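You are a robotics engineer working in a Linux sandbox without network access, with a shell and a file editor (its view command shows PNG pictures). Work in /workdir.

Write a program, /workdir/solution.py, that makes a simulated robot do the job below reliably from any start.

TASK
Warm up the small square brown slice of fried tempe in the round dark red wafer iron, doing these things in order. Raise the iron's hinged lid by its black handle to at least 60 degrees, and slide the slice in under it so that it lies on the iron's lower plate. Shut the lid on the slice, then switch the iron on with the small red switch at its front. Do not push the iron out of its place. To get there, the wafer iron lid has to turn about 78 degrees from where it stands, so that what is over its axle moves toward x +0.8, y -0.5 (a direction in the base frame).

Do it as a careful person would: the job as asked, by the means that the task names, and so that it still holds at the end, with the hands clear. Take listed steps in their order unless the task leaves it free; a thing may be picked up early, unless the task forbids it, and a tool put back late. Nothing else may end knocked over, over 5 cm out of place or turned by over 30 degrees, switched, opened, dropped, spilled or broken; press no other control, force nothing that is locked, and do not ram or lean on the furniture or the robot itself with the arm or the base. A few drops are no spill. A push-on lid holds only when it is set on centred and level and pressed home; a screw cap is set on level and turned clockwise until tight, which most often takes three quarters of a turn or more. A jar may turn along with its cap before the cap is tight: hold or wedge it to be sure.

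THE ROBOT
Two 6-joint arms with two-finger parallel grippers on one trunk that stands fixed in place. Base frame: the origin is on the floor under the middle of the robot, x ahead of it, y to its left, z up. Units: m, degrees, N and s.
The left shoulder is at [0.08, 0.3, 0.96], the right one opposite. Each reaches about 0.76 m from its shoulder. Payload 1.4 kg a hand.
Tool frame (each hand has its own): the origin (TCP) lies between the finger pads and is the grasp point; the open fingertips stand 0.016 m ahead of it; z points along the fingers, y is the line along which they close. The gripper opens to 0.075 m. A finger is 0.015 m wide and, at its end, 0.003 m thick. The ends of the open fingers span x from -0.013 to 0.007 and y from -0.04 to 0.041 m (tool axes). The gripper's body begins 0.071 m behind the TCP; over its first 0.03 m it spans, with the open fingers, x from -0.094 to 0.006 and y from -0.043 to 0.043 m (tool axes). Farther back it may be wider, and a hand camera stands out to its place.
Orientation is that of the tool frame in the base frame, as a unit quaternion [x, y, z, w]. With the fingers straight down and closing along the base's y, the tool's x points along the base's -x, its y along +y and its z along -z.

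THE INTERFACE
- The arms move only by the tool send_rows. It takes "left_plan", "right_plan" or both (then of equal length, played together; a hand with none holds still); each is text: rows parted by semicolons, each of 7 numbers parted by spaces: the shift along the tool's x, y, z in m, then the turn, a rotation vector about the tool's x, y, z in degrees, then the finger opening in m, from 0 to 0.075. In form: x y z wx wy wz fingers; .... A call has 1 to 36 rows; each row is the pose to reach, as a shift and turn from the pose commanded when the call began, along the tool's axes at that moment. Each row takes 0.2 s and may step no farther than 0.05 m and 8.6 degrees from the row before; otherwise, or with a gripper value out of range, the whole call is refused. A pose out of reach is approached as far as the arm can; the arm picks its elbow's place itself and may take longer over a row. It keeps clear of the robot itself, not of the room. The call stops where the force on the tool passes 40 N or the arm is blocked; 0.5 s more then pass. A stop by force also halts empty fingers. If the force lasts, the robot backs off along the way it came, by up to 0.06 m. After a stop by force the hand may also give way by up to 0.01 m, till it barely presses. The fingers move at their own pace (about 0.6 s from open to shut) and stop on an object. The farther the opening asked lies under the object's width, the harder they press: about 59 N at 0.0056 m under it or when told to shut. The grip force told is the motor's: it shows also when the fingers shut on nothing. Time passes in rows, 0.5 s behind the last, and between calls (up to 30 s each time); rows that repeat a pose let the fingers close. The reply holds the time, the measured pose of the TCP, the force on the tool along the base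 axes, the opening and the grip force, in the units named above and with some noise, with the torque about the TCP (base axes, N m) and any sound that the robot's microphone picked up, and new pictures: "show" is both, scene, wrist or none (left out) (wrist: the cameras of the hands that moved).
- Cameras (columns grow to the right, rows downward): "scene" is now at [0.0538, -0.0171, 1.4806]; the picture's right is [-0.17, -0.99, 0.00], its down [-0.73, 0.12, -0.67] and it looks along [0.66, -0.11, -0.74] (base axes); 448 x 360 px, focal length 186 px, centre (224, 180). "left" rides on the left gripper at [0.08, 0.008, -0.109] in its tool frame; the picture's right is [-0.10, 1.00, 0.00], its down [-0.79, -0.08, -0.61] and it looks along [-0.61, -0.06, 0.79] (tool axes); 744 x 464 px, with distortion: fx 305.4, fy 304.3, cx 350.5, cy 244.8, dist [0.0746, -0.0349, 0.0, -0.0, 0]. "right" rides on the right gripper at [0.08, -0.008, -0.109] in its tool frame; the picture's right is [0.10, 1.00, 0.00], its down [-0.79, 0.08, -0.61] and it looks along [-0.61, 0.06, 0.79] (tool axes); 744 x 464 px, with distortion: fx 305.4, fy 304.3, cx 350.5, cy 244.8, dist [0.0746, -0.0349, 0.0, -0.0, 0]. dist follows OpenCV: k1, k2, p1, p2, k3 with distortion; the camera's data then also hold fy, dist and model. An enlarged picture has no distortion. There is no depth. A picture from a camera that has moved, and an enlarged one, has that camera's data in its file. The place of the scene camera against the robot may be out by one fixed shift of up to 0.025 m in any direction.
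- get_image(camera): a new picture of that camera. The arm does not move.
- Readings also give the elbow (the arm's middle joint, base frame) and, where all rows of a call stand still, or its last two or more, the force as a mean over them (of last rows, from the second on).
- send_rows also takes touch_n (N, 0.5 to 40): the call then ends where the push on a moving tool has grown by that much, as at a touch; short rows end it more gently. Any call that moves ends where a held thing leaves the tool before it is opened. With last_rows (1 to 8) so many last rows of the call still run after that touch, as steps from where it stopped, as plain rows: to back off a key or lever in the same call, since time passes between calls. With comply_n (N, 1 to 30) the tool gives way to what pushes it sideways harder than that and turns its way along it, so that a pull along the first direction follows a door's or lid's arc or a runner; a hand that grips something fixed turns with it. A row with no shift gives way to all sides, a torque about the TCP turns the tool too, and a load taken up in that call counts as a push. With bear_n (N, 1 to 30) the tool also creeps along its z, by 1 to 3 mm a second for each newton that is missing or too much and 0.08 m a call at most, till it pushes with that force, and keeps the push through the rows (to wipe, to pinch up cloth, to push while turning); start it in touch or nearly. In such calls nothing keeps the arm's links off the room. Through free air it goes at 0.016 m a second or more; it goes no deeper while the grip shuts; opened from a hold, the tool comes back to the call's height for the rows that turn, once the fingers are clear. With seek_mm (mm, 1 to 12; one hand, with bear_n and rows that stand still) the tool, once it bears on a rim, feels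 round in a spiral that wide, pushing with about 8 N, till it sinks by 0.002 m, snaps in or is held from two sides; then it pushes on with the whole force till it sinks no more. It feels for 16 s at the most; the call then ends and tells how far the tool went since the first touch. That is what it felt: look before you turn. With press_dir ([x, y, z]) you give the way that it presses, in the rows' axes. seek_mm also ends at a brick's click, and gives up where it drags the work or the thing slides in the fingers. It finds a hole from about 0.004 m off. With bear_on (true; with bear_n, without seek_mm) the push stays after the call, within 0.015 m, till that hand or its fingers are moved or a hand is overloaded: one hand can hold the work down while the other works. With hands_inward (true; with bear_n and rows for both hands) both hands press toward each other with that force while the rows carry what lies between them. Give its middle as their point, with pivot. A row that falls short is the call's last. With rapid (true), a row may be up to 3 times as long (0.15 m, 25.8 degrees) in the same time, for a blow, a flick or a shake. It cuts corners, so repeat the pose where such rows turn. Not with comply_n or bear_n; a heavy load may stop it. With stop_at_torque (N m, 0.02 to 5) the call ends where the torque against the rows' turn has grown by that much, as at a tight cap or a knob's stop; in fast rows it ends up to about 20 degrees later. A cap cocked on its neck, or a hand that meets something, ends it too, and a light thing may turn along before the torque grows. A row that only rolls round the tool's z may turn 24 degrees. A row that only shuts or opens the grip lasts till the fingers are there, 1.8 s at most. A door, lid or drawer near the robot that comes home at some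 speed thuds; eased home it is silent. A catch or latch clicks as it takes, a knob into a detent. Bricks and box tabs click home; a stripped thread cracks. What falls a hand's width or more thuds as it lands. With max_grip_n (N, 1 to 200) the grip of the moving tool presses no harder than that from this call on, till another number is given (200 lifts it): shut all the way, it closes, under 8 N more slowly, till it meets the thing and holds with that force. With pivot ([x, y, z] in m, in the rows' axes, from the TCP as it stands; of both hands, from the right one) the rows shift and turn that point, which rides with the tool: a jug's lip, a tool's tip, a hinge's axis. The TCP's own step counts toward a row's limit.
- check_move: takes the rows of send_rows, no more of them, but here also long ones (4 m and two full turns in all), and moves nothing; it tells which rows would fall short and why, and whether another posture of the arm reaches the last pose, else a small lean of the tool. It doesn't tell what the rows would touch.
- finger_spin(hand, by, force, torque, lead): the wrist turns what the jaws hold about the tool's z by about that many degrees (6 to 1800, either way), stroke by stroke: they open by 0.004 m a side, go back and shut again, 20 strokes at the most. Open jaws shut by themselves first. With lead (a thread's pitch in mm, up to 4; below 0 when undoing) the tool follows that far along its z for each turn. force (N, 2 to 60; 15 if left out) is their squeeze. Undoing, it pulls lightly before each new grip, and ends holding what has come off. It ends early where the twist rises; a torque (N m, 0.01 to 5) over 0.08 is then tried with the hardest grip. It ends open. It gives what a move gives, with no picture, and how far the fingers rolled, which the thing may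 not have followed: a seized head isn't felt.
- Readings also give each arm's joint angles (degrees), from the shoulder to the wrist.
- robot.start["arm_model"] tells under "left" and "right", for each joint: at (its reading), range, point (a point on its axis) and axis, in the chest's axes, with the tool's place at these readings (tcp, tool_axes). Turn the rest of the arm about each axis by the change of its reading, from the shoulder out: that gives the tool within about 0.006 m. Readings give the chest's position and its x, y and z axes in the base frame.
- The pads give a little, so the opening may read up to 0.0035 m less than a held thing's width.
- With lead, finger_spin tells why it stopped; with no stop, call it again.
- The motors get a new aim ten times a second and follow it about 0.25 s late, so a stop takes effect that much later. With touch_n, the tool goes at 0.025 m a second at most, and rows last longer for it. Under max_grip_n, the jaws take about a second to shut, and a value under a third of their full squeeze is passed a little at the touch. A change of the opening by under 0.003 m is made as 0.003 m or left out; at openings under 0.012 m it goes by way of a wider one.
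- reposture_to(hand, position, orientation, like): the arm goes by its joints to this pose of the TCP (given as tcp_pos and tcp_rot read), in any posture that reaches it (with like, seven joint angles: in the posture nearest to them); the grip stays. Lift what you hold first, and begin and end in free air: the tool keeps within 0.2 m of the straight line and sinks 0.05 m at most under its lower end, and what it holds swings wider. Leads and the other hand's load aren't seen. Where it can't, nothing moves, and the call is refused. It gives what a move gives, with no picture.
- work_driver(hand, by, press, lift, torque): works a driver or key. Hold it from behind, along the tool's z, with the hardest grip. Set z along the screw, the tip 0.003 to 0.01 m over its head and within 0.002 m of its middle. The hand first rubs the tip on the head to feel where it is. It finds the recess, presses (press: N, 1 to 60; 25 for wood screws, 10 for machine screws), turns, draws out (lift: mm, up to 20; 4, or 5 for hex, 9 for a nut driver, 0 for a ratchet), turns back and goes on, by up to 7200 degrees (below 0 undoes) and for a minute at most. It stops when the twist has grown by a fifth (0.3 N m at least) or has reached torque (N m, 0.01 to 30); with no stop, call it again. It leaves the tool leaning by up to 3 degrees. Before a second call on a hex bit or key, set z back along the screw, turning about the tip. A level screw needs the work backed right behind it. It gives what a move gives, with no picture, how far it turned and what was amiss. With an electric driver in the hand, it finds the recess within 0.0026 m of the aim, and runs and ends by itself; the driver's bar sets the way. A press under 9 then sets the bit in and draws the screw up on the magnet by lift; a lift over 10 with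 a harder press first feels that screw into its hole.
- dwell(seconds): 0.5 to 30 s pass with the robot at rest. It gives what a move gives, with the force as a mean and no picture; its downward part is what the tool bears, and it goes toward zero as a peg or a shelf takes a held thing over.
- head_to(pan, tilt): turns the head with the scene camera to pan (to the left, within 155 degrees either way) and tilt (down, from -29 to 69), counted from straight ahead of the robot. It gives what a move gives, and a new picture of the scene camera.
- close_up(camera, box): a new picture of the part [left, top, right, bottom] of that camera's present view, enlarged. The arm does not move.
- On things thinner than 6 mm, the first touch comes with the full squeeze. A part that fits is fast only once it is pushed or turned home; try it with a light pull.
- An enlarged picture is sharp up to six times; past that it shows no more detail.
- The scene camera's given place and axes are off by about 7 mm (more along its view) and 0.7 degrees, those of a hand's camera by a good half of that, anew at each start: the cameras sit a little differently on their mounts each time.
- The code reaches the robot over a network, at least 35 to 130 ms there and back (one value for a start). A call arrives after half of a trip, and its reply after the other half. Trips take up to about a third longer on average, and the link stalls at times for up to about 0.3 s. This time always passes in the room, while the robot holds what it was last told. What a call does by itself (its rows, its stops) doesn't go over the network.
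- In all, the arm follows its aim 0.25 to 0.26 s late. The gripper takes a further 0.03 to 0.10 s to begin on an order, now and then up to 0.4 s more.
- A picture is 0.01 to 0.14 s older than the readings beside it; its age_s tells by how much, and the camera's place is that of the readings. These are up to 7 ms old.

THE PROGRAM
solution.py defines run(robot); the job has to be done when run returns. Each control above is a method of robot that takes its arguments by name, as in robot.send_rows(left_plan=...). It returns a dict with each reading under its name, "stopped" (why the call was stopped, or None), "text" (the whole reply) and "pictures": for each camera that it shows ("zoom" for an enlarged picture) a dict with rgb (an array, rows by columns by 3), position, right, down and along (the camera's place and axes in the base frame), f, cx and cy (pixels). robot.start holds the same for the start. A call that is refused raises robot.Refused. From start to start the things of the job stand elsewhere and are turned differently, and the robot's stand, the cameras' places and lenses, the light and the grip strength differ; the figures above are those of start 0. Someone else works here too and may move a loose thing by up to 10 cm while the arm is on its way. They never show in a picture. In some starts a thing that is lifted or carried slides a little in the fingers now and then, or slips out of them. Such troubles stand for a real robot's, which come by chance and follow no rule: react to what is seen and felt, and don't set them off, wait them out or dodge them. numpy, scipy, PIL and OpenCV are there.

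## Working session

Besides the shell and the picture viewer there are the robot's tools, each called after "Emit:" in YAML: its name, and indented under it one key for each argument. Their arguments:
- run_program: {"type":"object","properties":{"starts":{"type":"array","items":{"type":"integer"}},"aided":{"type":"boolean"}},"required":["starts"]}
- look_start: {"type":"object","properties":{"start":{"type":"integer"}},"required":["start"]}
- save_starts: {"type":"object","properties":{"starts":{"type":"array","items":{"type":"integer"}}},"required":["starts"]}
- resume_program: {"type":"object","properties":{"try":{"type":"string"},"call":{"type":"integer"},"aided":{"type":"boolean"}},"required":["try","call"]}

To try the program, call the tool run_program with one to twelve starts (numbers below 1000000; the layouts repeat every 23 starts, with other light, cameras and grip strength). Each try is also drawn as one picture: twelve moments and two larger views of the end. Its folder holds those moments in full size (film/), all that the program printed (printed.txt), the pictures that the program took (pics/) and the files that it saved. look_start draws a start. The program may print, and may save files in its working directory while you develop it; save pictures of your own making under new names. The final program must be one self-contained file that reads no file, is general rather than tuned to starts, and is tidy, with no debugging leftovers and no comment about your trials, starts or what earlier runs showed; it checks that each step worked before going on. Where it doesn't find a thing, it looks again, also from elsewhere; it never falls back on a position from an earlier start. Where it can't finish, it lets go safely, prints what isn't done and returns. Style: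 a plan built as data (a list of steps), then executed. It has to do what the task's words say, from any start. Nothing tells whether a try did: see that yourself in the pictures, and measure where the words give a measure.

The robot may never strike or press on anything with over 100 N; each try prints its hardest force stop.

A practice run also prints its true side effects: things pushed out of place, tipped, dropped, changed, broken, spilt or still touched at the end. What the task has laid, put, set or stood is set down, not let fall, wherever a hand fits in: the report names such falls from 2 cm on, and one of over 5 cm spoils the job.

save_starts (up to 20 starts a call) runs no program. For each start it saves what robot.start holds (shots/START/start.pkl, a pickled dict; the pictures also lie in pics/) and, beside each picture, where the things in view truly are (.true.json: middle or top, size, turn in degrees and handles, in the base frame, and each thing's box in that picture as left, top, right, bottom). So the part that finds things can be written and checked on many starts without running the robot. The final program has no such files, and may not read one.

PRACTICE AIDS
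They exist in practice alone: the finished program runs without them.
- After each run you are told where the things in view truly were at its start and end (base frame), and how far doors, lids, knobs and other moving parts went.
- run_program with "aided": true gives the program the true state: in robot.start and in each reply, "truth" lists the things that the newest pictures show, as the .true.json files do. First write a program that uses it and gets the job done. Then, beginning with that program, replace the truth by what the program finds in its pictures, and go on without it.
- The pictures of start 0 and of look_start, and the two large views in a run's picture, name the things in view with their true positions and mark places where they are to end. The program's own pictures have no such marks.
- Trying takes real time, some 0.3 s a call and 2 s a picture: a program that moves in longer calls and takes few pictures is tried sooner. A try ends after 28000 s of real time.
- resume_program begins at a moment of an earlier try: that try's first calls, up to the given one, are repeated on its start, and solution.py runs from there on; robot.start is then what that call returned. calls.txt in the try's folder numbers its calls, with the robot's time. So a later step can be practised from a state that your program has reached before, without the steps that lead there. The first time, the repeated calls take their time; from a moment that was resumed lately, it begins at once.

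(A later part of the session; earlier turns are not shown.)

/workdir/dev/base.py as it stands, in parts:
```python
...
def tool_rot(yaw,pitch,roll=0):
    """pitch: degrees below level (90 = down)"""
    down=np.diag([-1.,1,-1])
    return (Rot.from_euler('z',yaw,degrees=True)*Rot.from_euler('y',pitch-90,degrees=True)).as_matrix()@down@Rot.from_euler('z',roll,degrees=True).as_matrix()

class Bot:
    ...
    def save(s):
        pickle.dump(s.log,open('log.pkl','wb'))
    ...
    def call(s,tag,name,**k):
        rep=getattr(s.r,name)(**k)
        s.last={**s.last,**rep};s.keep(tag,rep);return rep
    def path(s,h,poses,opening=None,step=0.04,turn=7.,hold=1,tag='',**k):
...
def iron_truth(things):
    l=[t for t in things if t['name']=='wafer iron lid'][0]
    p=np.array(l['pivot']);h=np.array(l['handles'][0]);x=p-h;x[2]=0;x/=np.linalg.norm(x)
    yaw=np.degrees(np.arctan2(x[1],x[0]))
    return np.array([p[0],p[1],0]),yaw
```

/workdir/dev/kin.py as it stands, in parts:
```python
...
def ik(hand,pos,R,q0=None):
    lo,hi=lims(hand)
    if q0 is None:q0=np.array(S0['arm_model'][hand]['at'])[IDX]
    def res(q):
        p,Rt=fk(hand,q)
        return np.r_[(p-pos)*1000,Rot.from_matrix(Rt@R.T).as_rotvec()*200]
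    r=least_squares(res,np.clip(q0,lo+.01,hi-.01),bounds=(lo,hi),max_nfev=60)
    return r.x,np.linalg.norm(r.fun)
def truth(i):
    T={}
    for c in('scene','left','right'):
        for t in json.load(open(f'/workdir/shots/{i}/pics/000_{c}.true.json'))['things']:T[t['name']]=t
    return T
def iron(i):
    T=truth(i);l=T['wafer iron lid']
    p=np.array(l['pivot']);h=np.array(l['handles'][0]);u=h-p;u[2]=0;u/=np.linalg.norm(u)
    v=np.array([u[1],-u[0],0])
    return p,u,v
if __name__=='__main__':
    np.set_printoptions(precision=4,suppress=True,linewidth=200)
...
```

View /workdir/viz/a.png

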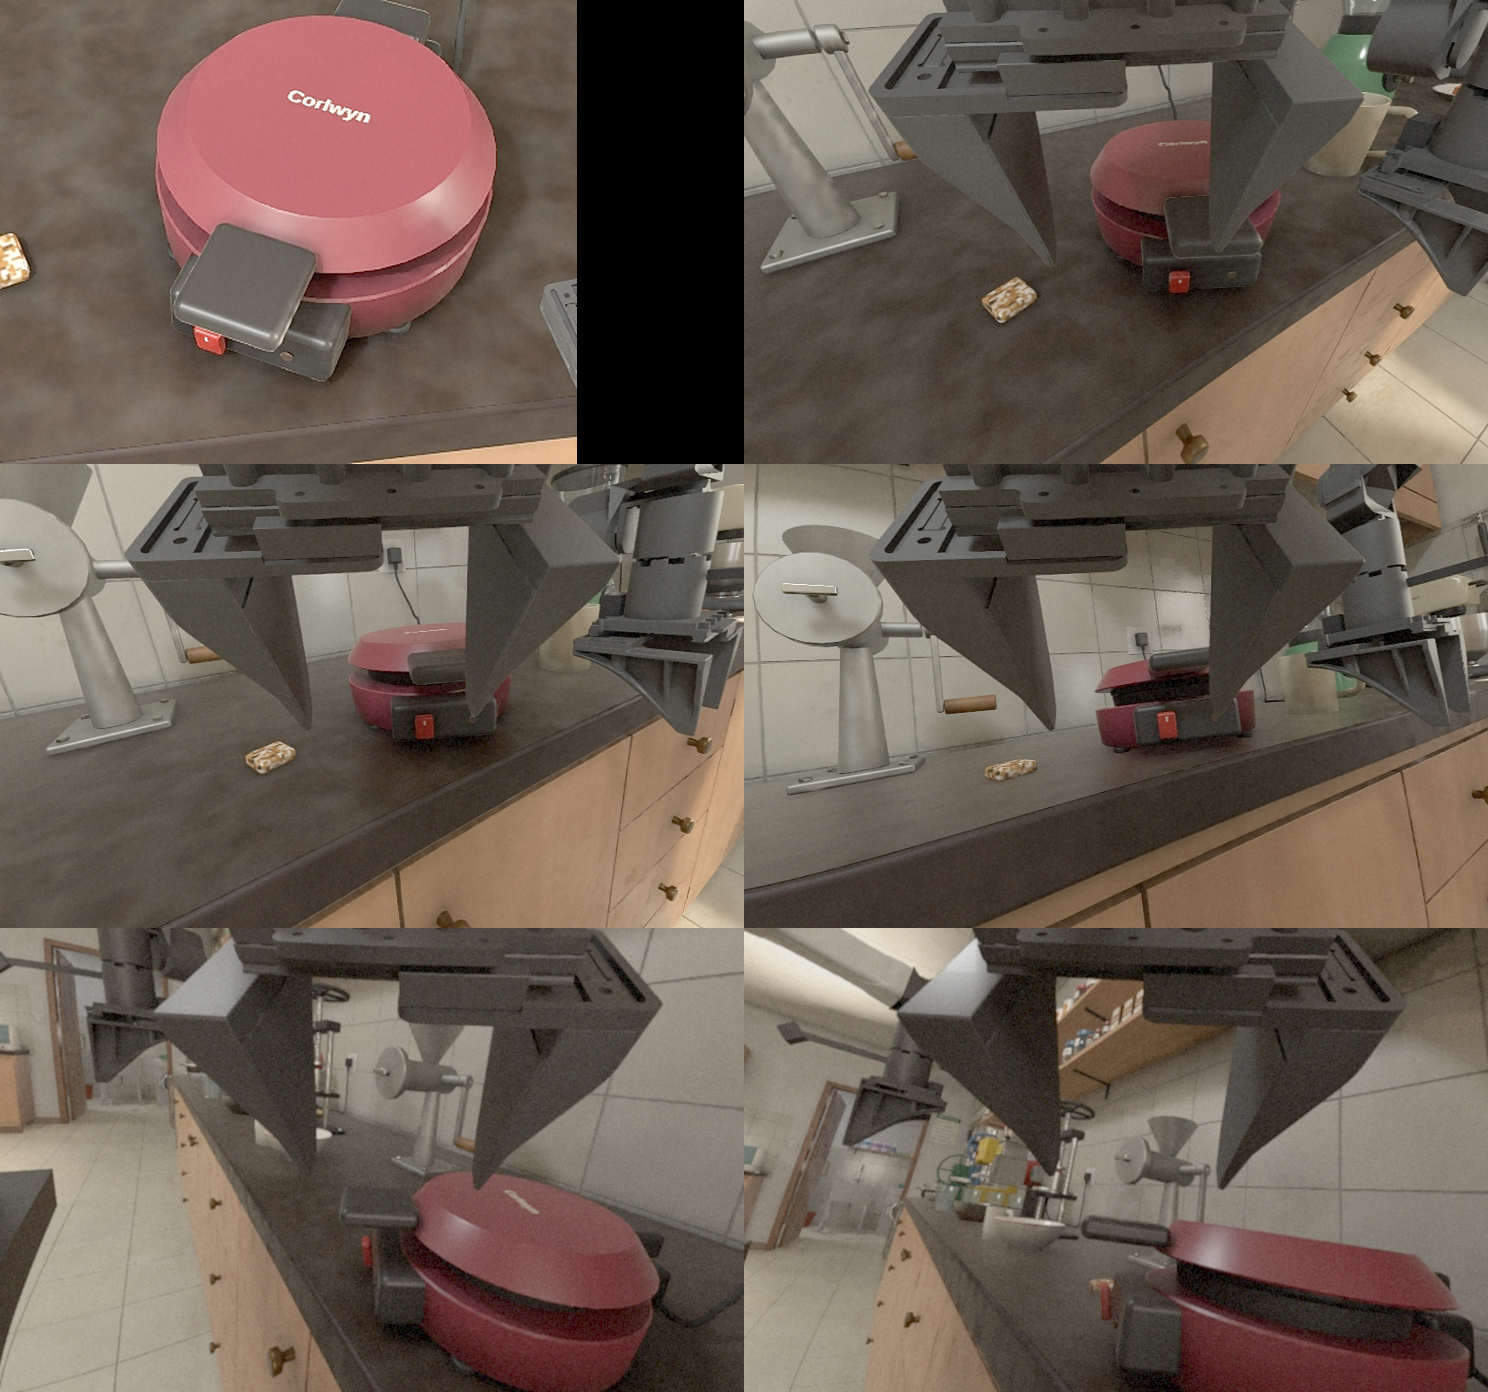

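```bash
cd /workdir/dev && cat > t.py <<'EOF'
from kin import *
from base import tool_rot
np.set_printoptions(precision=1,suppress=True)
SH={'left':np.array([0.06,0.3]),'right':np.array([0.06,-0.3])}
for z in (0.884,0.91,0.94,0.97,1.0):
    out=[]
    for pitch in (25,30,35,40,45,50,55,60,70):
        lo,hi=0.3,0.85
        for _ in range(9):
            m=(lo+hi)/2
            q,e=ik('left',np.array([0.06+m,0.3,z]),tool_rot(0,pitch))
            if e<.5 and q[2]>25: lo=m
            else: hi=m
        out.append('%d:%.3f'%(pitch,lo))
    print(z,*out)
for i in range(23):
    p,u,v=iron(i);T=truth(i);s=np.array(T['fried tempe slice']['centre'][:2]);c=(p+0.112*u)[:2]
    print(i,*['%s slice %.3f plate %.3f'%(h,np.linalg.norm(s-SH[h]),np.linalg.norm(c-SH[h])) for h in SH])
EOF
python3 t.py; python3 -c "
import pickle
L=pickle.load(open('../runs/004_start0/log.pkl','rb'))
for t,r in L[3:4]: print(t,{k:v for k,v in r.items() if k!='pictures'})
"
```

```text
0.884 25:0.729 30:0.712 35:0.695 40:0.677 45:0.657 50:0.635 55:0.614 60:0.591 70:0.547
0.91 25:0.724 30:0.708 35:0.690 40:0.671 45:0.649 50:0.628 55:0.605 60:0.583 70:0.537
0.94 25:0.718 30:0.701 35:0.681 40:0.661 45:0.639 50:0.617 55:0.593 60:0.571 70:0.525
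0.97 25:0.709 30:0.691 35:0.671 40:0.649 45:0.627 50:0.603 55:0.579 60:0.556 70:0.508
1.0 25:0.700 30:0.679 35:0.658 40:0.635 45:0.612 50:0.588 55:0.563 60:0.538 70:0.490
0 left slice 0.522 plate 0.650 right slice 0.588 plate 0.495
1 left slice 0.486 plate 0.624 right slice 0.641 plate 0.556
2 left slice 0.477 plate 0.608 right slice 0.672 plate 0.563
3 left slice 0.485 plate 0.641 right slice 0.607 plate 0.537
4 left slice 0.496 plate 0.608 right slice 0.660 plate 0.547
5 left slice 0.480 plate 0.638 right slice 0.603 plate 0.541
6 left slice 0.508 plate 0.635 right slice 0.581 plate 0.501
7 left slice 0.557 plate 0.677 right slice 0.605 plate 0.528
8 left slice 0.489 plate 0.626 right slice 0.644 plate 0.557
9 left slice 0.474 plate 0.629 right slice 0.637 plate 0.569
10 left slice 0.479 plate 0.598 right slice 0.671 plate 0.573
11 left slice 0.514 plate 0.655 right slice 0.588 plate 0.507
12 left slice 0.583 plate 0.710 right slice 0.568 plate 0.498
13 left slice 0.492 plate 0.665 right slice 0.568 plate 0.495
14 left slice 0.510 plate 0.606 right slice 0.674 plate 0.565
15 left slice 0.492 plate 0.635 right slice 0.624 plate 0.547
16 left slice 0.512 plate 0.646 right slice 0.596 plate 0.507
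17 left slice 0.553 plate 0.682 right slice 0.658 plate 0.589
18 left slice 0.472 plate 0.635 right slice 0.593 plate 0.535
19 left slice 0.532 plate 0.679 right slice 0.559 plate 0.474
20 left slice 0.505 plate 0.627 right slice 0.613 plate 0.534
21 left slice 0.451 plate 0.622 right slice 0.607 plate 0.520
22 left slice 0.488 plate 0.616 right slice 0.640 plate 0.546
A {'stopped': None, 't': 4.4, 'left_tcp_pos': [0.4369, -0.0392, 1.0888], 'left_tcp_rot': [0.221, 0.923, -0.088, 0.302], 'left_ft_force': [-1.8, 1.5, -0.8], 'left_wrist_torque': [-0.09, -0.05, -0.04], 'left_opening': 0.075, 'left_gripper_force': 0.1, 'left_joint angles': [43.4, 46.0, 0.0, 16.9, 81.3, 98.1, 13.9], 'left_elbow': [0.2118, 0.1559, 1.143], 'left hand out of reach, approached as far as the arm can': "row 10 (row 10: the arm can't take that pose from this posture; short by 0.034 m and 3.0 degrees)", 'right_tcp_pos': [0.3056, -0.302, 0.8843], 'right_tcp_rot': [0.0, 1.0, -0.004, 0.001], 'right_ft_force': [0.0, -0.7, 0.3], 'right_wrist_torque': [0.04, -0.01, 0.0], 'right_opening': 0.075, 'right_gripper_force': 0.0, 'right_joint angles': [-0.1, 7.9, 0.0, 118.4, 53.5, 90.4, -0.2], 'right_elbow': [0.116, -0.2999, 1.2209], "left joints allow a turn about the tool's z of": [30.0, 0.0], 'chest position': [0.0, -0.0, 0.9601], 'chest axes': [[1.0, 0.0, 0.0], [0.0, 1.0, 0.0], [0.0, 0.0, 1.0]], 'head pan, tilt': [-9.7, 47.8], 'truth': [{'name': 'wafer iron lid', 'centre': [0.528, -0.146, 0.952], 'handles': [[0.412, -0.072, 0.954]], 'moves': 'turns', 'axis': [0.54, 0.84, 0.0], 'pivot': [0.625, -0.208, 0.942], 'now': -0.0, 'shut_open': [0.0, 100.0]}, {'name': 'fried tempe slice', 'centre': [0.524, 0.061, 0.874], 'size': [0.037, 0.034, 0.012], 'yaw': -76.0, 'tilt': 0, 'foot_top_z': [0.868, 0.88]}, {'name': 'wafer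 iron switch', 'centre': [0.43, -0.06, 0.897], 'moves': 'turns', 'axis': [0.54, 0.84, 0.0], 'pivot': [0.432, -0.061, 0.898], 'now': -12.0, 'shut_open': [-12.0, 12.0]}, {'name': 'electric wafer iron', 'centre': [0.532, -0.148, 0.901], 'size': [0.208, 0.253, 0.067], 'yaw': -122.0, 'tilt': 0, 'foot_top_z': [0.868, 0.935]}, {'name': 'batter jug', 'centre': [0.489, -0.435, 0.918], 'size': [0.121, 0.084, 0.1], 'yaw': -152.0, 'tilt': 0, 'foot_top_z': [0.868, 0.968]}, {'name': 'peanut mill crank', 'centre': [0.761, 0.092, 0.989], 'handles': [[0.76, 0.072, 0.953]], 'moves': 'turns', 'axis': [0.04, 1.0, 0.0], 'pivot': [0.763, 0.127, 1.073], 'now': 0.0, 'shut_open': [0.0, 360.0]}, {'name': 'sauce bowl', 'centre': [0.533, 0.363, 0.897], 'size': [0.14, 0.133, 0.057], 'yaw': -92.0, 'tilt': 0, 'foot_top_z': [0.868, 0.925]}]}
```

```bash
cd /workdir/dev && cat > e2.py <<'EOF'
def px(P,c):
    d=P-c['position'];return np.array([c['cx']+c['f']*(d@c['right'])/(d@c['along']),c['cy']+c['f']*(d@c['down'])/(d@c['along'])])
def run(robot):
    b=Bot(robot)
    o,yaw=iron_truth(robot.start['truth'])
    Rz=Rot.from_euler('z',yaw,degrees=True).as_matrix()
    W=lambda x,y,z:o+Rz@np.array([x,y,z])
    def zs(tag,P,w=50):
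        c=px(P,robot.start['pictures']['scene'])
        b.call(tag,'close_up',camera='scene',box=[int(c[0]-w),int(c[1]-w*.8),int(c[0]+w),int(c[1]+w*.8)])
    try:
        zs('z0',W(-0.13,0,0.92),40)
        p,R=b.cmd['left']
        b.path('left',[(p+[0,0,0.12],tool_rot(0,70))],tag='up')
        b.path('left',[(W(-0.2,0,1.06),tool_rot(yaw-5,45))],tag='A',show='wrist')
        b.call('Az','close_up',camera='left',box=[150,0,550,250])
        b.path('left',[(W(-0.27,0,1.03),tool_rot(yaw-5,45)),(W(-0.30,0,0.98),tool_rot(yaw,30))],tag='B',show='wrist')
        b.call('Bz','close_up',camera='left',box=[150,0,550,250])
        b.path('left',[(W(-0.30,0.05,1.02),tool_rot(yaw,45)),(W(-0.2,0.16,0.98),tool_rot(yaw-50,45))],tag='C',show='wrist')
        b.path('left',[(W(-0.25,0.17,0.97),tool_rot(yaw+5,55))],tag='D',show='wrist')
        b.call('Dz','close_up',camera='left',box=[200,0,500,190])
        b.path('left',[(np.array([0.3,0.3,1.0]),tool_rot(-10,55))],tag='park')
        p,R=b.cmd['right']
        b.path('right',[(p+[0,0,0.13],tool_rot(0,70))],tag='up')
        b.path('right',[(W(-0.27,-0.12,1.03),tool_rot(yaw+75,25))],tag='G',show='wrist')
        R=tool_rot(yaw+75,0,90);print(R)
        if R[:,0]@Rz[:,0]<0:R=tool_rot(yaw+75,0,-90);print('neg')
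        b.path('right',[(W(-0.275,-0.10,1.0),R)],tag='H',show='both')
        b.path('right',[(W(-0.27,-0.08,0.956),R)],opening=0.045,tag='I',show='both')
        b.call('Iz','close_up',camera='right',box=[150,0,550,250])
        zs('z1',W(-0.2,0,0.92),40)
    finally:
        b.save()
EOF
cat base.py e2.py > ../solution.py
cat > t.py <<'EOF'
from kin import *
from base import tool_rot
np.set_printoptions(precision=1,suppress=True)
for i in (0,10,12,17,18,19):
    p,u,v=iron(i);yaw=np.degrees(np.arctan2(-u[1],-u[0]));o=p*[1,1,0];Rz=Rot.from_euler('z',yaw,degrees=True).as_matrix()
    W=lambda x,y,z:o+Rz@np.array([x,y,z])
    print('start',i)
    for hd in (60,75,90):
        R=tool_rot(yaw+hd,0,90)
        if R[:,0]@Rz[:,0]<0:R=tool_rot(yaw+hd,0,-90)
        q=np.array([0,-20,140,-20,50,80.])
        for P in (W(-0.27,-0.10,0.954),):
            q,e=ik('right',P,R,q);print(hd,'pre',q,'%.1f'%e)
        for a in (0,40,80):
            Ra=Rot.from_rotvec(v*np.radians(a)).as_matrix()
            q,e=ik('right',p+Ra@(W(-0.252,-0.01,0.954)-p),Ra@R,q);print(hd,a,q,'%.1f'%e)
EOF
python3 t.py
```

```text
start 0
60 pre [ 46.3   6.6 175.  -88.  110.4 -88.3] 18.4
60 0 [ 45.4  22.  157.2 -88.  108.1 -89.5] 4.4
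60 40 [ 26.7 -11.3 116.    4.3  83.5 -56.2] 0.0
60 80 [  1.2  42.9  13.8  69.1  48.1 -39. ] 19.1
75 pre [ 29.4   6.4 175.  -88.   77.2 -90.2] 30.1
75 0 [ 35.6  19.  160.8 -88.   83.2 -90. ] 7.1
75 40 [ 19.1 -12.9 124.8 -11.1  63.7 -55.8] 0.0
75 80 [ -2.2  29.9  45.5  40.4  35.8 -31.8] 0.0
90 pre [ 11.3   7.5 175.  -88.   42.  -92.9] 19.0
90 0 [ 24.9  19.9 160.  -88.   57.4 -90.8] 6.0
90 40 [ 12.1  -9.  131.1 -32.1  44.7 -50. ] 0.0
90 80 [ -4.6  20.7  76.5  -7.2  27.9 -10. ] 0.0
start 10
60 pre [ 55.9  24.1 154.5 -88.  115.6 -89.7] 2.2
60 0 [ 54.1  34.3 132.1 -76.4 113.8 -90. ] 0.0
60 40 [ 39.7   8.4  96.8   3.6  93.1 -52.9] 0.0
60 80 [ 15.1  47.7  13.8  54.1  57.3 -28.8] 40.2
75 pre [ 47.1  20.2 159.4 -88.   91.8 -89.8] 6.1
75 0 [ 47.5  32.  137.5 -79.5  92.3 -90. ] 0.0
75 40 [ 34.2   5.4 107.9 -13.5  75.7 -53.4] 0.0
75 80 [ 12.4  49.9  13.8  44.7  47.  -23.4] 7.5
90 pre [ 36.4  19.7 160.1 -88.   66.1 -90.5] 6.4
90 0 [ 39.9  31.5 138.6 -80.1  69.6 -90. ] 0.0
90 40 [ 28.6   7.4 115.  -32.3  58.3 -50. ] 0.0
90 80 [ 10.2  33.5  57.5  -1.   40.  -10. ] 0.0
start 12
60 pre [ 30.3   6.4 175.  -88.   98.5 -89. ] 28.0
60 0 [ 33.6  19.4 160.3 -88.   99.7 -89.5] 6.8
60 40 [ 15.6 -11.6 116.1   4.9  76.2 -58.8] 0.0
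60 80 [ -6.8  44.   13.8  68.1  44.8 -41.2] 27.0
75 pre [  8.5   6.8 175.  -88.   57.5 -91.5] 30.0
75 0 [ 22.8  17.7 162.4 -88.   73.8 -90.4] 8.1
75 40 [  7.9 -12.1 123.8 -10.2  56.  -57.5] 0.0
75 80 [-10.1  39.6  28.   51.3  31.8 -35.5] 0.0
90 pre [ -4.3   8.3 175.  -88.   30.7 -94.3] 11.9
90 0 [ 12.3  20.  159.9 -88.   48.1 -91.2] 5.6
90 40 [  1.3  -7.1 129.5 -32.4  37.3 -50. ] 0.0
90 80 [-12.5  25.2  70.1  -5.4  23.5 -10. ] 0.0
start 17
60 pre [ 38.7  21.9 157.2 -88.  100.4 -89.7] 4.5
60 0 [ 40.9  32.9 135.3 -78.2 102.5 -90. ] 0.0
60 40 [ 27.3   9.5  95.5   3.9  83.2 -56.3] 0.0
60 80 [  6.3  50.1  13.8  49.5  52.3 -30.4] 56.7
75 pre [ 28.6  20.1 159.5 -88.   75.3 -90.2] 6.1
75 0 [ 33.6  31.6 138.4 -80.   80.3 -90. ] 0.0
75 40 [ 21.6   7.9 104.9 -12.3  65.2 -55.4] 0.0
75 80 [  3.6  52.8  13.8  38.2  41.7 -22.9] 25.8
90 pre [ 18.5  22.1 157.3 -88.   50.1 -90.8] 4.0
90 0 [ 26.   32.1 137.2 -79.3  57.6 -90. ] 0.0
90 40 [ 16.3  11.2 110.4 -31.7  47.9 -50. ] 0.0
90 80 [  1.5  48.4  31.9   9.7  33.2 -10. ] 0.0
start 18
60 pre [ 36.5   8.7 172.5 -88.   90.2 -89.6] 13.3
60 0 [ 42.6  25.6 152.6 -88.   96.2 -90. ] 0.7
60 40 [ 27.1  -3.5 109.    3.9  75.4 -59.1] 0.0
60 80 [  6.7  46.8  13.8  60.   46.  -37.5] 41.8
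75 pre [ 22.5   9.  172.6 -88.   61.  -91.3] 12.7
75 0 [ 33.2  24.4 154.2 -88.   71.8 -90.1] 2.0
75 40 [ 20.3  -3.7 116.7 -11.4  56.1 -57.5] 0.0
75 80 [  3.6  49.6  13.8  49.5  33.6 -30.4] 12.0
90 pre [ 10.8  14.  168.1 -88.   34.2 -93.1] 8.7
90 0 [ 24.2  26.4 151.4 -87.8  47.8 -90. ] 0.0
90 40 [ 14.4   1.1 121.8 -32.8  38.1 -50. ] 0.0
90 80 [  1.4  35.2  54.8  -0.   25.  -10. ] 0.0
start 19
60 pre [ 43.8   6.6 175.  -88.  114.4 -88.1] 38.8
60 0 [ 40.6  17.  163.3 -88.  106.4 -89.1] 8.6
60 40 [ 20.3 -16.4 119.7   5.7  80.3 -57.3] 0.0
60 80 [ -5.   41.8  13.8  73.3  45.6 -42.4] 15.1
75 pre [ 17.7 -26.8 175.  -47.9  67.2 -92.2] 47.5
75 0 [ 29.4  14.2 166.4 -88.   80.  -90.1] 10.5
75 40 [ 12.  -17.7 128.1  -9.3  59.7 -56.6] 0.0
75 80 [ -8.6  26.6  50.   41.4  32.8 -34.4] 0.0
90 pre [ -2.3   8.4 175.  -88.   28.9 -94.3] 31.0
90 0 [ 17.6  15.8 165.  -88.   53.1 -91.5] 8.8
90 40 [  4.7 -13.3 134.4 -31.2  40.3 -50. ] 0.0
90 80 [-11.1  18.1  80.1  -8.2  24.5 -10. ] 0.0
```

```bash
cd /workdir/dev && python3 - <<'EOF'
s=open('e2.py').read()
a=s.index("        b.path('right',[(W(-0.27,-0.12,1.03)");z=s.index("    finally:")
s=s[:a]+'''        b.path('right',[(W(-0.27,-0.12,1.03),tool_rot(yaw+75,25))],tag='G',show='wrist')
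        piv=W(0,0,0.942);ax=Rz[:,1]
        def lid(a,P,hd,pt):
            Ra=Rot.from_rotvec(ax*np.radians(a)).as_matrix()
            return piv+Ra@(P-piv),Ra@tool_rot(yaw+hd,pt,ROLL)
        ROLL=90 if tool_rot(yaw+80,0,90)[:,0]@Rz[:,0]>0 else -90
        print('roll',ROLL)
        b.path('right',[lid(0,W(-0.275,-0.09,1.01),80,22)],tag='H',show='wrist')
        b.path('right',[lid(0,W(-0.265,-0.07,0.966),80,14)],opening=0.05,tag='I',show='both')
        b.call('Iz','close_up',camera='right',box=[150,0,550,250])
        b.path('right',[lid(0,W(-0.252,-0.012,0.954),80,12)],step=0.015,tag='J',show='wrist')
        zs('z1',W(-0.2,0,0.92),40)
        b.path('right',[b.cmd['right']],opening=0.0,hold=6,tag='K',max_grip_n=10,show='wrist')
        G=W(-0.252,-0.012,0.954)
        for a0,a1 in((0,20),(20,50),(50,76)):
            r=b.path('right',[lid(a,G,80+10*a/76,max(0,12-a*0.4)) for a in np.linspace(a0,a1,9)[1:]],tag='L%d'%a1,show='both')
            print([t for t in r['truth'] if 'lid' in t['name'] or 'electric' in t['name']])
        r=b.path('right',[b.cmd['right']],opening=0.05,hold=8,tag='rel',show='both')
        print([t for t in r['truth'] if 'lid' in t['name'] or 'electric' in t['name']])
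        r=b.path('right',[lid(76,W(-0.26,-0.08,0.954),90,0)],step=0.02,hold=5,tag='out',show='both')
        print([t for t in r['truth'] if 'lid' in t['name'] or 'electric' in t['name']])
        zs('z2',W(-0.1,0,1.0),60)
        b.path('left',[(W(-0.22,0.02,1.04),tool_rot(yaw-8,40))],tag='M',show='wrist')
        b.call('Mz','close_up',camera='left',box=[150,0,550,250])
'''+s[z:]
open('e2.py','w').write(s)
EOF
cat base.py e2.py > ../solution.py
```

```text
(no output)
```

Emit:
run_program:
  starts: [0]
  aided: true

```text
start 0: the program ran to its end; ended at 47 s after 26 calls; force stops 0; side effects: none; picture: runs/005_start0/film.png
truly, at the start (base frame, m): wafer iron lid middle [0.528, -0.146, 0.952], turned to -0.0 degrees (shut 0.0, open 100.0); fried tempe slice middle [0.524, 0.061, 0.874], turned -76.0 degrees; wafer iron switch middle [0.43, -0.06, 0.897], turned to -12.0 degrees (shut -12.0, open 12.0); batter jug middle [0.489, -0.435, 0.918], turned -152.0 degrees; sauce bowl middle [0.533, 0.363, 0.897], turned -92.0 degrees; electric wafer iron middle [0.532, -0.148, 0.901], turned -122.0 degrees; enamel milk cup middle [0.518, 0.485, 0.906], turned -92.0 degrees
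truly, at the end (base frame, m): wafer iron lid middle [0.606, -0.196, 1.056], turned to 74.5 degrees (shut 0.0, open 100.0); fried tempe slice middle [0.524, 0.061, 0.874], turned -76.0 degrees; wafer iron top [0.53, -0.147, 0.925], turned -123.0 degrees; electric wafer iron middle [0.532, -0.148, 0.901], turned -123.0 degrees; peanut mill crank middle [0.761, 0.092, 0.989], turned to 0.0 degrees (shut 0.0, open 360.0); batter jug middle [0.489, -0.435, 0.918], turned -152.0 degrees; electric wafer iron cord middle [0.788, -0.329, 0.964]
truly, parts that move: wafer iron lid turns from 0 (shut) to 100 (open) degrees: -0 at the start, -0 to 74.6 on the way, 74.5 at the end; wafer iron switch turns from -12 (shut) to 12 (open) degrees: -12 at the start, -12 to -12 on the way, -12 at the end; peanut mill crank turns from 0 (shut) to 360 (open) degrees: 0 at the start, 0 to 0 on the way, 0 at the end
96, 1.056], 'handles': [[0.578, -0.177, 1.188]], 'moves': 'turns', 'axis': [0.54, 0.84, 0.0], 'pivot': [0.624, -0.208, 0.942], 'now': 74.6, 'shut_open': [0.0, 100.0]}, {'name': 'electric wafer iron', 'centre': [0.532, -0.148, 0.901], 'size': [0.208, 0.253, 0.067], 'yaw': -123.0, 'tilt': 0, 'foot_top_z': [0.868, 0.935]}, {'name': 'electric wafer iron cord', 'centre': [0.788, -0.329, 0.964], 'corners': [[0.621, -0.252, 0.889], [0.953, -0.396, 1.078], [0.953, -0.394, 1.072], [0.621, -0.242, 0.898]], 'top_z': 1.078}, {'name': 'electric wafer iron plug', 'centre': [0.964, -0.397, 1.108], 'size': [0.036, 0.04, 0.043], 'yaw': -92.0, 'tilt': 90, 'foot_top_z': [1.088, 1.128]}]
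rel right t 40.9 meas [ 0.5713 -0.1906  1.1858] err [-0.0057  0.001  -0.0036] [-0.1  1.1  0.9] F [0.7, 0.8, -0.2] o 0.0499 0.0 q [-3.6, 15.6, 0.0, 84.2, -8.5, 28.1, -14.2] None
[{'name': 'wafer iron lid', 'centre': [0.606, -0.196, 1.056], 'handles': [[0.578, -0.177, 1.188]], 'moves': 'turns', 'axis': [0.54, 0.84, 0.0], 'pivot': [0.624, -0.208, 0.942], 'now': 74.5, 'shut_open': [0.0, 100.0]}, {'name': 'electric wafer iron', 'centre': [0.532, -0.148, 0.901], 'size': [0.208, 0.253, 0.067], 'yaw': -123.0, 'tilt': 0, 'foot_top_z': [0.868, 0.935]}, {'name': 'electric wafer iron cord', 'centre': [0.788, -0.329, 0.964], 'corners': [[0.621, -0.252, 0.889], [0.953, -0.396, 1.078], [0.953, -0.394, 1.072], [0.621, -0.242, 0.898]], 'top_z': 1.078}, {'name': 'electric wafer iron plug', 'centre': [0.964, -0.397, 1.108], 'size': [0.036, 0.04, 0.043], 'yaw': -92.0, 'tilt': 90, 'foot_top_z': [1.088, 1.128]}]
out right t 43.3 meas [ 0.5413 -0.2467  1.1945] err [ 0.0026  0.0011 -0.0027] [ 0.1  0.4 -0.1] F [4.3, -0.8, 2.5] o 0.0499 0.1 q [-12.0, 10.0, 0.0, 89.7, -9.3, 20.7, -13.9] None
[{'name': 'wafer iron lid', 'centre': [0.606, -0.196, 1.056], 'handles': [[0.578, -0.177, 1.188]], 'moves': 'turns', 'axis': [0.54, 0.84, 0.0], 'pivot': [0.624, -0.208, 0.942], 'now': 74.5, 'shut_open': [0.0, 100.0]}, {'name': 'electric wafer iron', 'centre': [0.532, -0.148, 0.901], 'size': [0.208, 0.253, 0.067], 'yaw': -123.0, 'tilt': 0, 'foot_top_z': [0.868, 0.935]}, {'name': 'electric wafer iron cord', 'centre': [0.788, -0.329, 0.964], 'corners': [[0.621, -0.252, 0.889], [0.953, -0.396, 1.078], [0.953, -0.394, 1.072], [0.621, -0.242, 0.898]], 'top_z': 1.078}]
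M left t 46.5 meas [ 0.449  -0.0702  1.0433] err [-0.0013  0.0025  0.0033] [-0.5 -0.5  0.6] F [-7.7, 7.5, -5.2] o 0.075 0.0 q [44.4, 24.3, 0.0, 73.0, 32.1, 93.4, 2.8] None
```

```bash
cd /workdir/runs/005_start0 && grep -v '^\[{' printed.txt | cut -c1-230; ls pics/*.png | xargs -n1 basename | tr '\n' ' '
cat > /workdir/dev/mont.py <<'EOF'
import sys,cv2,numpy as np
def tile(im,flip,w=744,h=464,g=0.6):
    im=(255*(im/255.)**g).astype(np.uint8)
    if flip: im=im[::-1,::-1]
    s=min(w/im.shape[1],h/im.shape[0]);im=cv2.resize(im,None,fx=s,fy=s,interpolation=cv2.INTER_CUBIC if s>1 else cv2.INTER_AREA)
    z=np.zeros((h,w,3),np.uint8);z[:min(h,im.shape[0]),:min(w,im.shape[1])]=im[:h,:w];return z
def grid(ts,cols):
    while len(ts)%cols:ts.append(np.zeros_like(ts[0]))
    return np.vstack([np.hstack(ts[i:i+cols]) for i in range(0,len(ts),cols)])
if __name__=='__main__':
    d=sys.argv[1];cols=int(sys.argv[2]);ts=[]
    w=min(744,1600//cols);h=int(w*464/744)
    for n in sys.argv[3:]:
        im=cv2.imread(f'{d}/pics/{n}.png');t=tile(im,im.shape[1]>500,w,h)
        cv2.putText(t,n,(5,20),0,0.6,(0,255,255),2);ts.append(t)
    cv2.imwrite('/workdir/viz/a.png',grid(ts,cols))
EOF
python3 /workdir/dev/mont.py . 2 004_zoom 006_zoom 009_zoom 016_zoom 024_zoom 025_left
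```

```text
up left t 1.7 meas [0.3086 0.2984 1.0007] err [ 0.0009  0.0005 -0.0042] [-0.2  0.7 -0. ] F [-0.2, 0.2, -1.3] o 0.075 0.1 q [0.2, -13.2, 0.0, 111.2, 62.7, 89.9, 0.2] None
A left t 4.7 meas [ 0.4567 -0.0983  1.0609] err [0.0003 0.0021 0.0009] [-0.6 -0.3  0.4] F [-6.9, 7.5, -5.6] o 0.075 0.1 q [46.5, 40.1, 0.0, 40.6, 54.1, 96.5, 6.8] None
B left t 6.7 meas [ 0.3731 -0.0468  0.9755] err [ 0.001  -0.0002 -0.0045] [ 0.7  0.6 -0.2] F [4.2, -5.7, 1.5] o 0.075 0.1 q [53.1, 7.0, 0.0, 116.1, -0.6, 107.5, 10.6] None
C left t 9.8 meas [0.5431 0.034  0.9859] err [ 0.0006 -0.0005  0.0059] [-0.1 -0.5  0.1] F [-10.0, 2.2, -3.7] o 0.075 0.0 q [21.0, 54.2, 0.0, 29.5, 70.3, 51.8, -52.6] None
D left t 12.2 meas [0.5076 0.0698 0.9651] err [ 0.0018 -0.     -0.0049] [ 0.3  0.5 -0.2] F [5.8, -2.2, 1.4] o 0.075 0.2 q [27.1, 30.0, 0.0, 73.9, 41.8, 89.6, -0.5] None
park left t 14.8 meas [0.3016 0.2994 1.0005] err [ 0.0016 -0.0006  0.0005] [ 0.1 -0.4  0.1] F [1.5, 0.2, 2.7] o 0.075 0.1 q [-3.0, -29.5, 0.0, 125.9, 49.0, 82.6, -10.7] None
up right t 16.4 meas [ 0.3042 -0.3018  1.0107] err [-0.0014  0.     -0.0036] [-0.   0.7 -0. ] F [-0.5, 0.0, -1.8] o 0.075 0.1 q [-0.4, -14.0, 0.0, 109.6, 65.0, 89.8, -0.5] None
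G right t 19.0 meas [ 0.3331 -0.1655  1.0309] err [ 0.0002 -0.0017  0.0009] [ 0.2  0.5 -0.7] F [0.5, -1.1, 1.7] o 0.075 0.0 q [14.7, -36.2, 0.0, 139.3, 14.9, 65.4, -11.9] None
roll -90
H right t 22.7 meas [ 0.3461 -0.1361  1.0119] err [ 0.0013 -0.0002  0.0019] [ 0.2  0.1 -0.3] F [0.7, -0.1, 1.5] o 0.075 0.2 q [28.4, -37.9, 0.0, 156.7, -5.8, 72.5, -97.0] None
I right t 23.9 meas [ 0.3669 -0.1229  0.9702] err [0.0029 0.0015 0.0042] [ 0.1 -0.3 -0. ] F [-0.8, -0.4, 2.7] o 0.0499 0.1 q [28.1, -16.9, 0.0, 167.7, -46.4, 71.3, -94.8] None
J right t 25.9 meas [ 0.4041 -0.0845  0.9518] err [-0.002  -0.002  -0.0022] [-0.4  0.5 -0. ] F [-3.4, -2.3, 2.4] o 0.0499 0.0 q [31.9, 4.2, 0.0, 159.5, -60.6, 74.8, -93.3] None
K right t 30.0 meas [ 0.4045 -0.0834  0.95  ] err [-0.0016 -0.0009 -0.004 ] [-0.1  1.  -0.2] F [-0.6, -2.3, 0.0] o 0.0219 11.3 q [32.0, 4.8, 0.0, 159.3, -60.9, 75.0, -92.8] None
L20 right t 32.5 meas [ 0.4172 -0.0938  1.0224] err [-0.0052 -0.0009 -0.0171] [-1.4  2.2  0.2] F [-6.7, 0.4, -4.9] o 0.0189 9.1 q [24.7, -11.5, 0.0, 149.8, -38.4, 62.8, -73.7] None
L50 right t 34.9 meas [ 0.4856 -0.1345  1.1348] err [-0.0042  0.0014 -0.008 ] [-0.4  0.9  0.4] F [-7.2, -0.7, -2.1] o 0.0161 5.8 q [8.4, -6.5, 0.0, 118.7, -17.2, 42.9, -43.2] None
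L76 right t 37.4 meas [ 0.5721 -0.1905  1.186 ] err [-0.0049  0.0011 -0.0034] [0.  1.1 0.6] F [-7.9, -0.3, -2.2] o 0.0161 5.9 q [-3.6, 15.6, 0.0, 84.1, -8.6, 28.3, -14.1] None
rel right t 40.9 meas [ 0.5713 -0.1906  1.1858] err [-0.0057  0.001  -0.0036] [-0.1  1.1  0.9] F [0.7, 0.8, -0.2] o 0.0499 0.0 q [-3.6, 15.6, 0.0, 84.2, -8.5, 28.1, -14.2] None
out right t 43.3 meas [ 0.5413 -0.2467  1.1945] err [ 0.0026  0.0011 -0.0027] [ 0.1  0.4 -0.1] F [4.3, -0.8, 2.5] o 0.0499 0.1 q [-12.0, 10.0, 0.0, 89.7, -9.3, 20.7, -13.9] None
M left t 46.5 meas [ 0.449  -0.0702  1.0433] err [-0.0013  0.0025  0.0033] [-0.5 -0.5  0.6] F [-7.7, 7.5, -5.2] o 0.075 0.0 q [44.4, 24.3, 0.0, 73.0, 32.1, 93.4, 2.8] None
000_left.png 000_right.png 000_scene.png 001_zoom.png 003_left.png 004_zoom.png 005_left.png 007_zoom.png 008_left.png 009_left.png 011_zoom.png 014_right.png 016_right.png 017_right.png 017_scene.png 018_zoom.png 019_right.png 020_zoom.png 021_right.png 023_right.png 023_scene.png 024_right.png 024_scene.png 025_right.png 025_scene.png 026_right.png 026_scene.png 027_right.png 027_scene.png 028_zoom.png 029_left.png 030_zoom.png [ WARN:0@0.079] global loadsave.cpp:275 findDecoder imread_('./pics/006_zoom.png'): can't open/read file: check file path/integrity
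Traceback (most recent call last):
  File "/workdir/dev/mont.py", line 14, in <module>
    im=cv2.imread(f'{d}/pics/{n}.png');t=tile(im,im.shape[1]>500,w,h)
                                                 ^^^^^^^^
AttributeError: 'NoneType' object has no attribute 'shape'
```

```bash
cd /workdir/runs/005_start0 && python3 /workdir/dev/mont.py . 2 003_left 007_zoom 011_zoom 017_right 019_right 020_zoom 028_zoom 029_left
```

```text
(no output)
```

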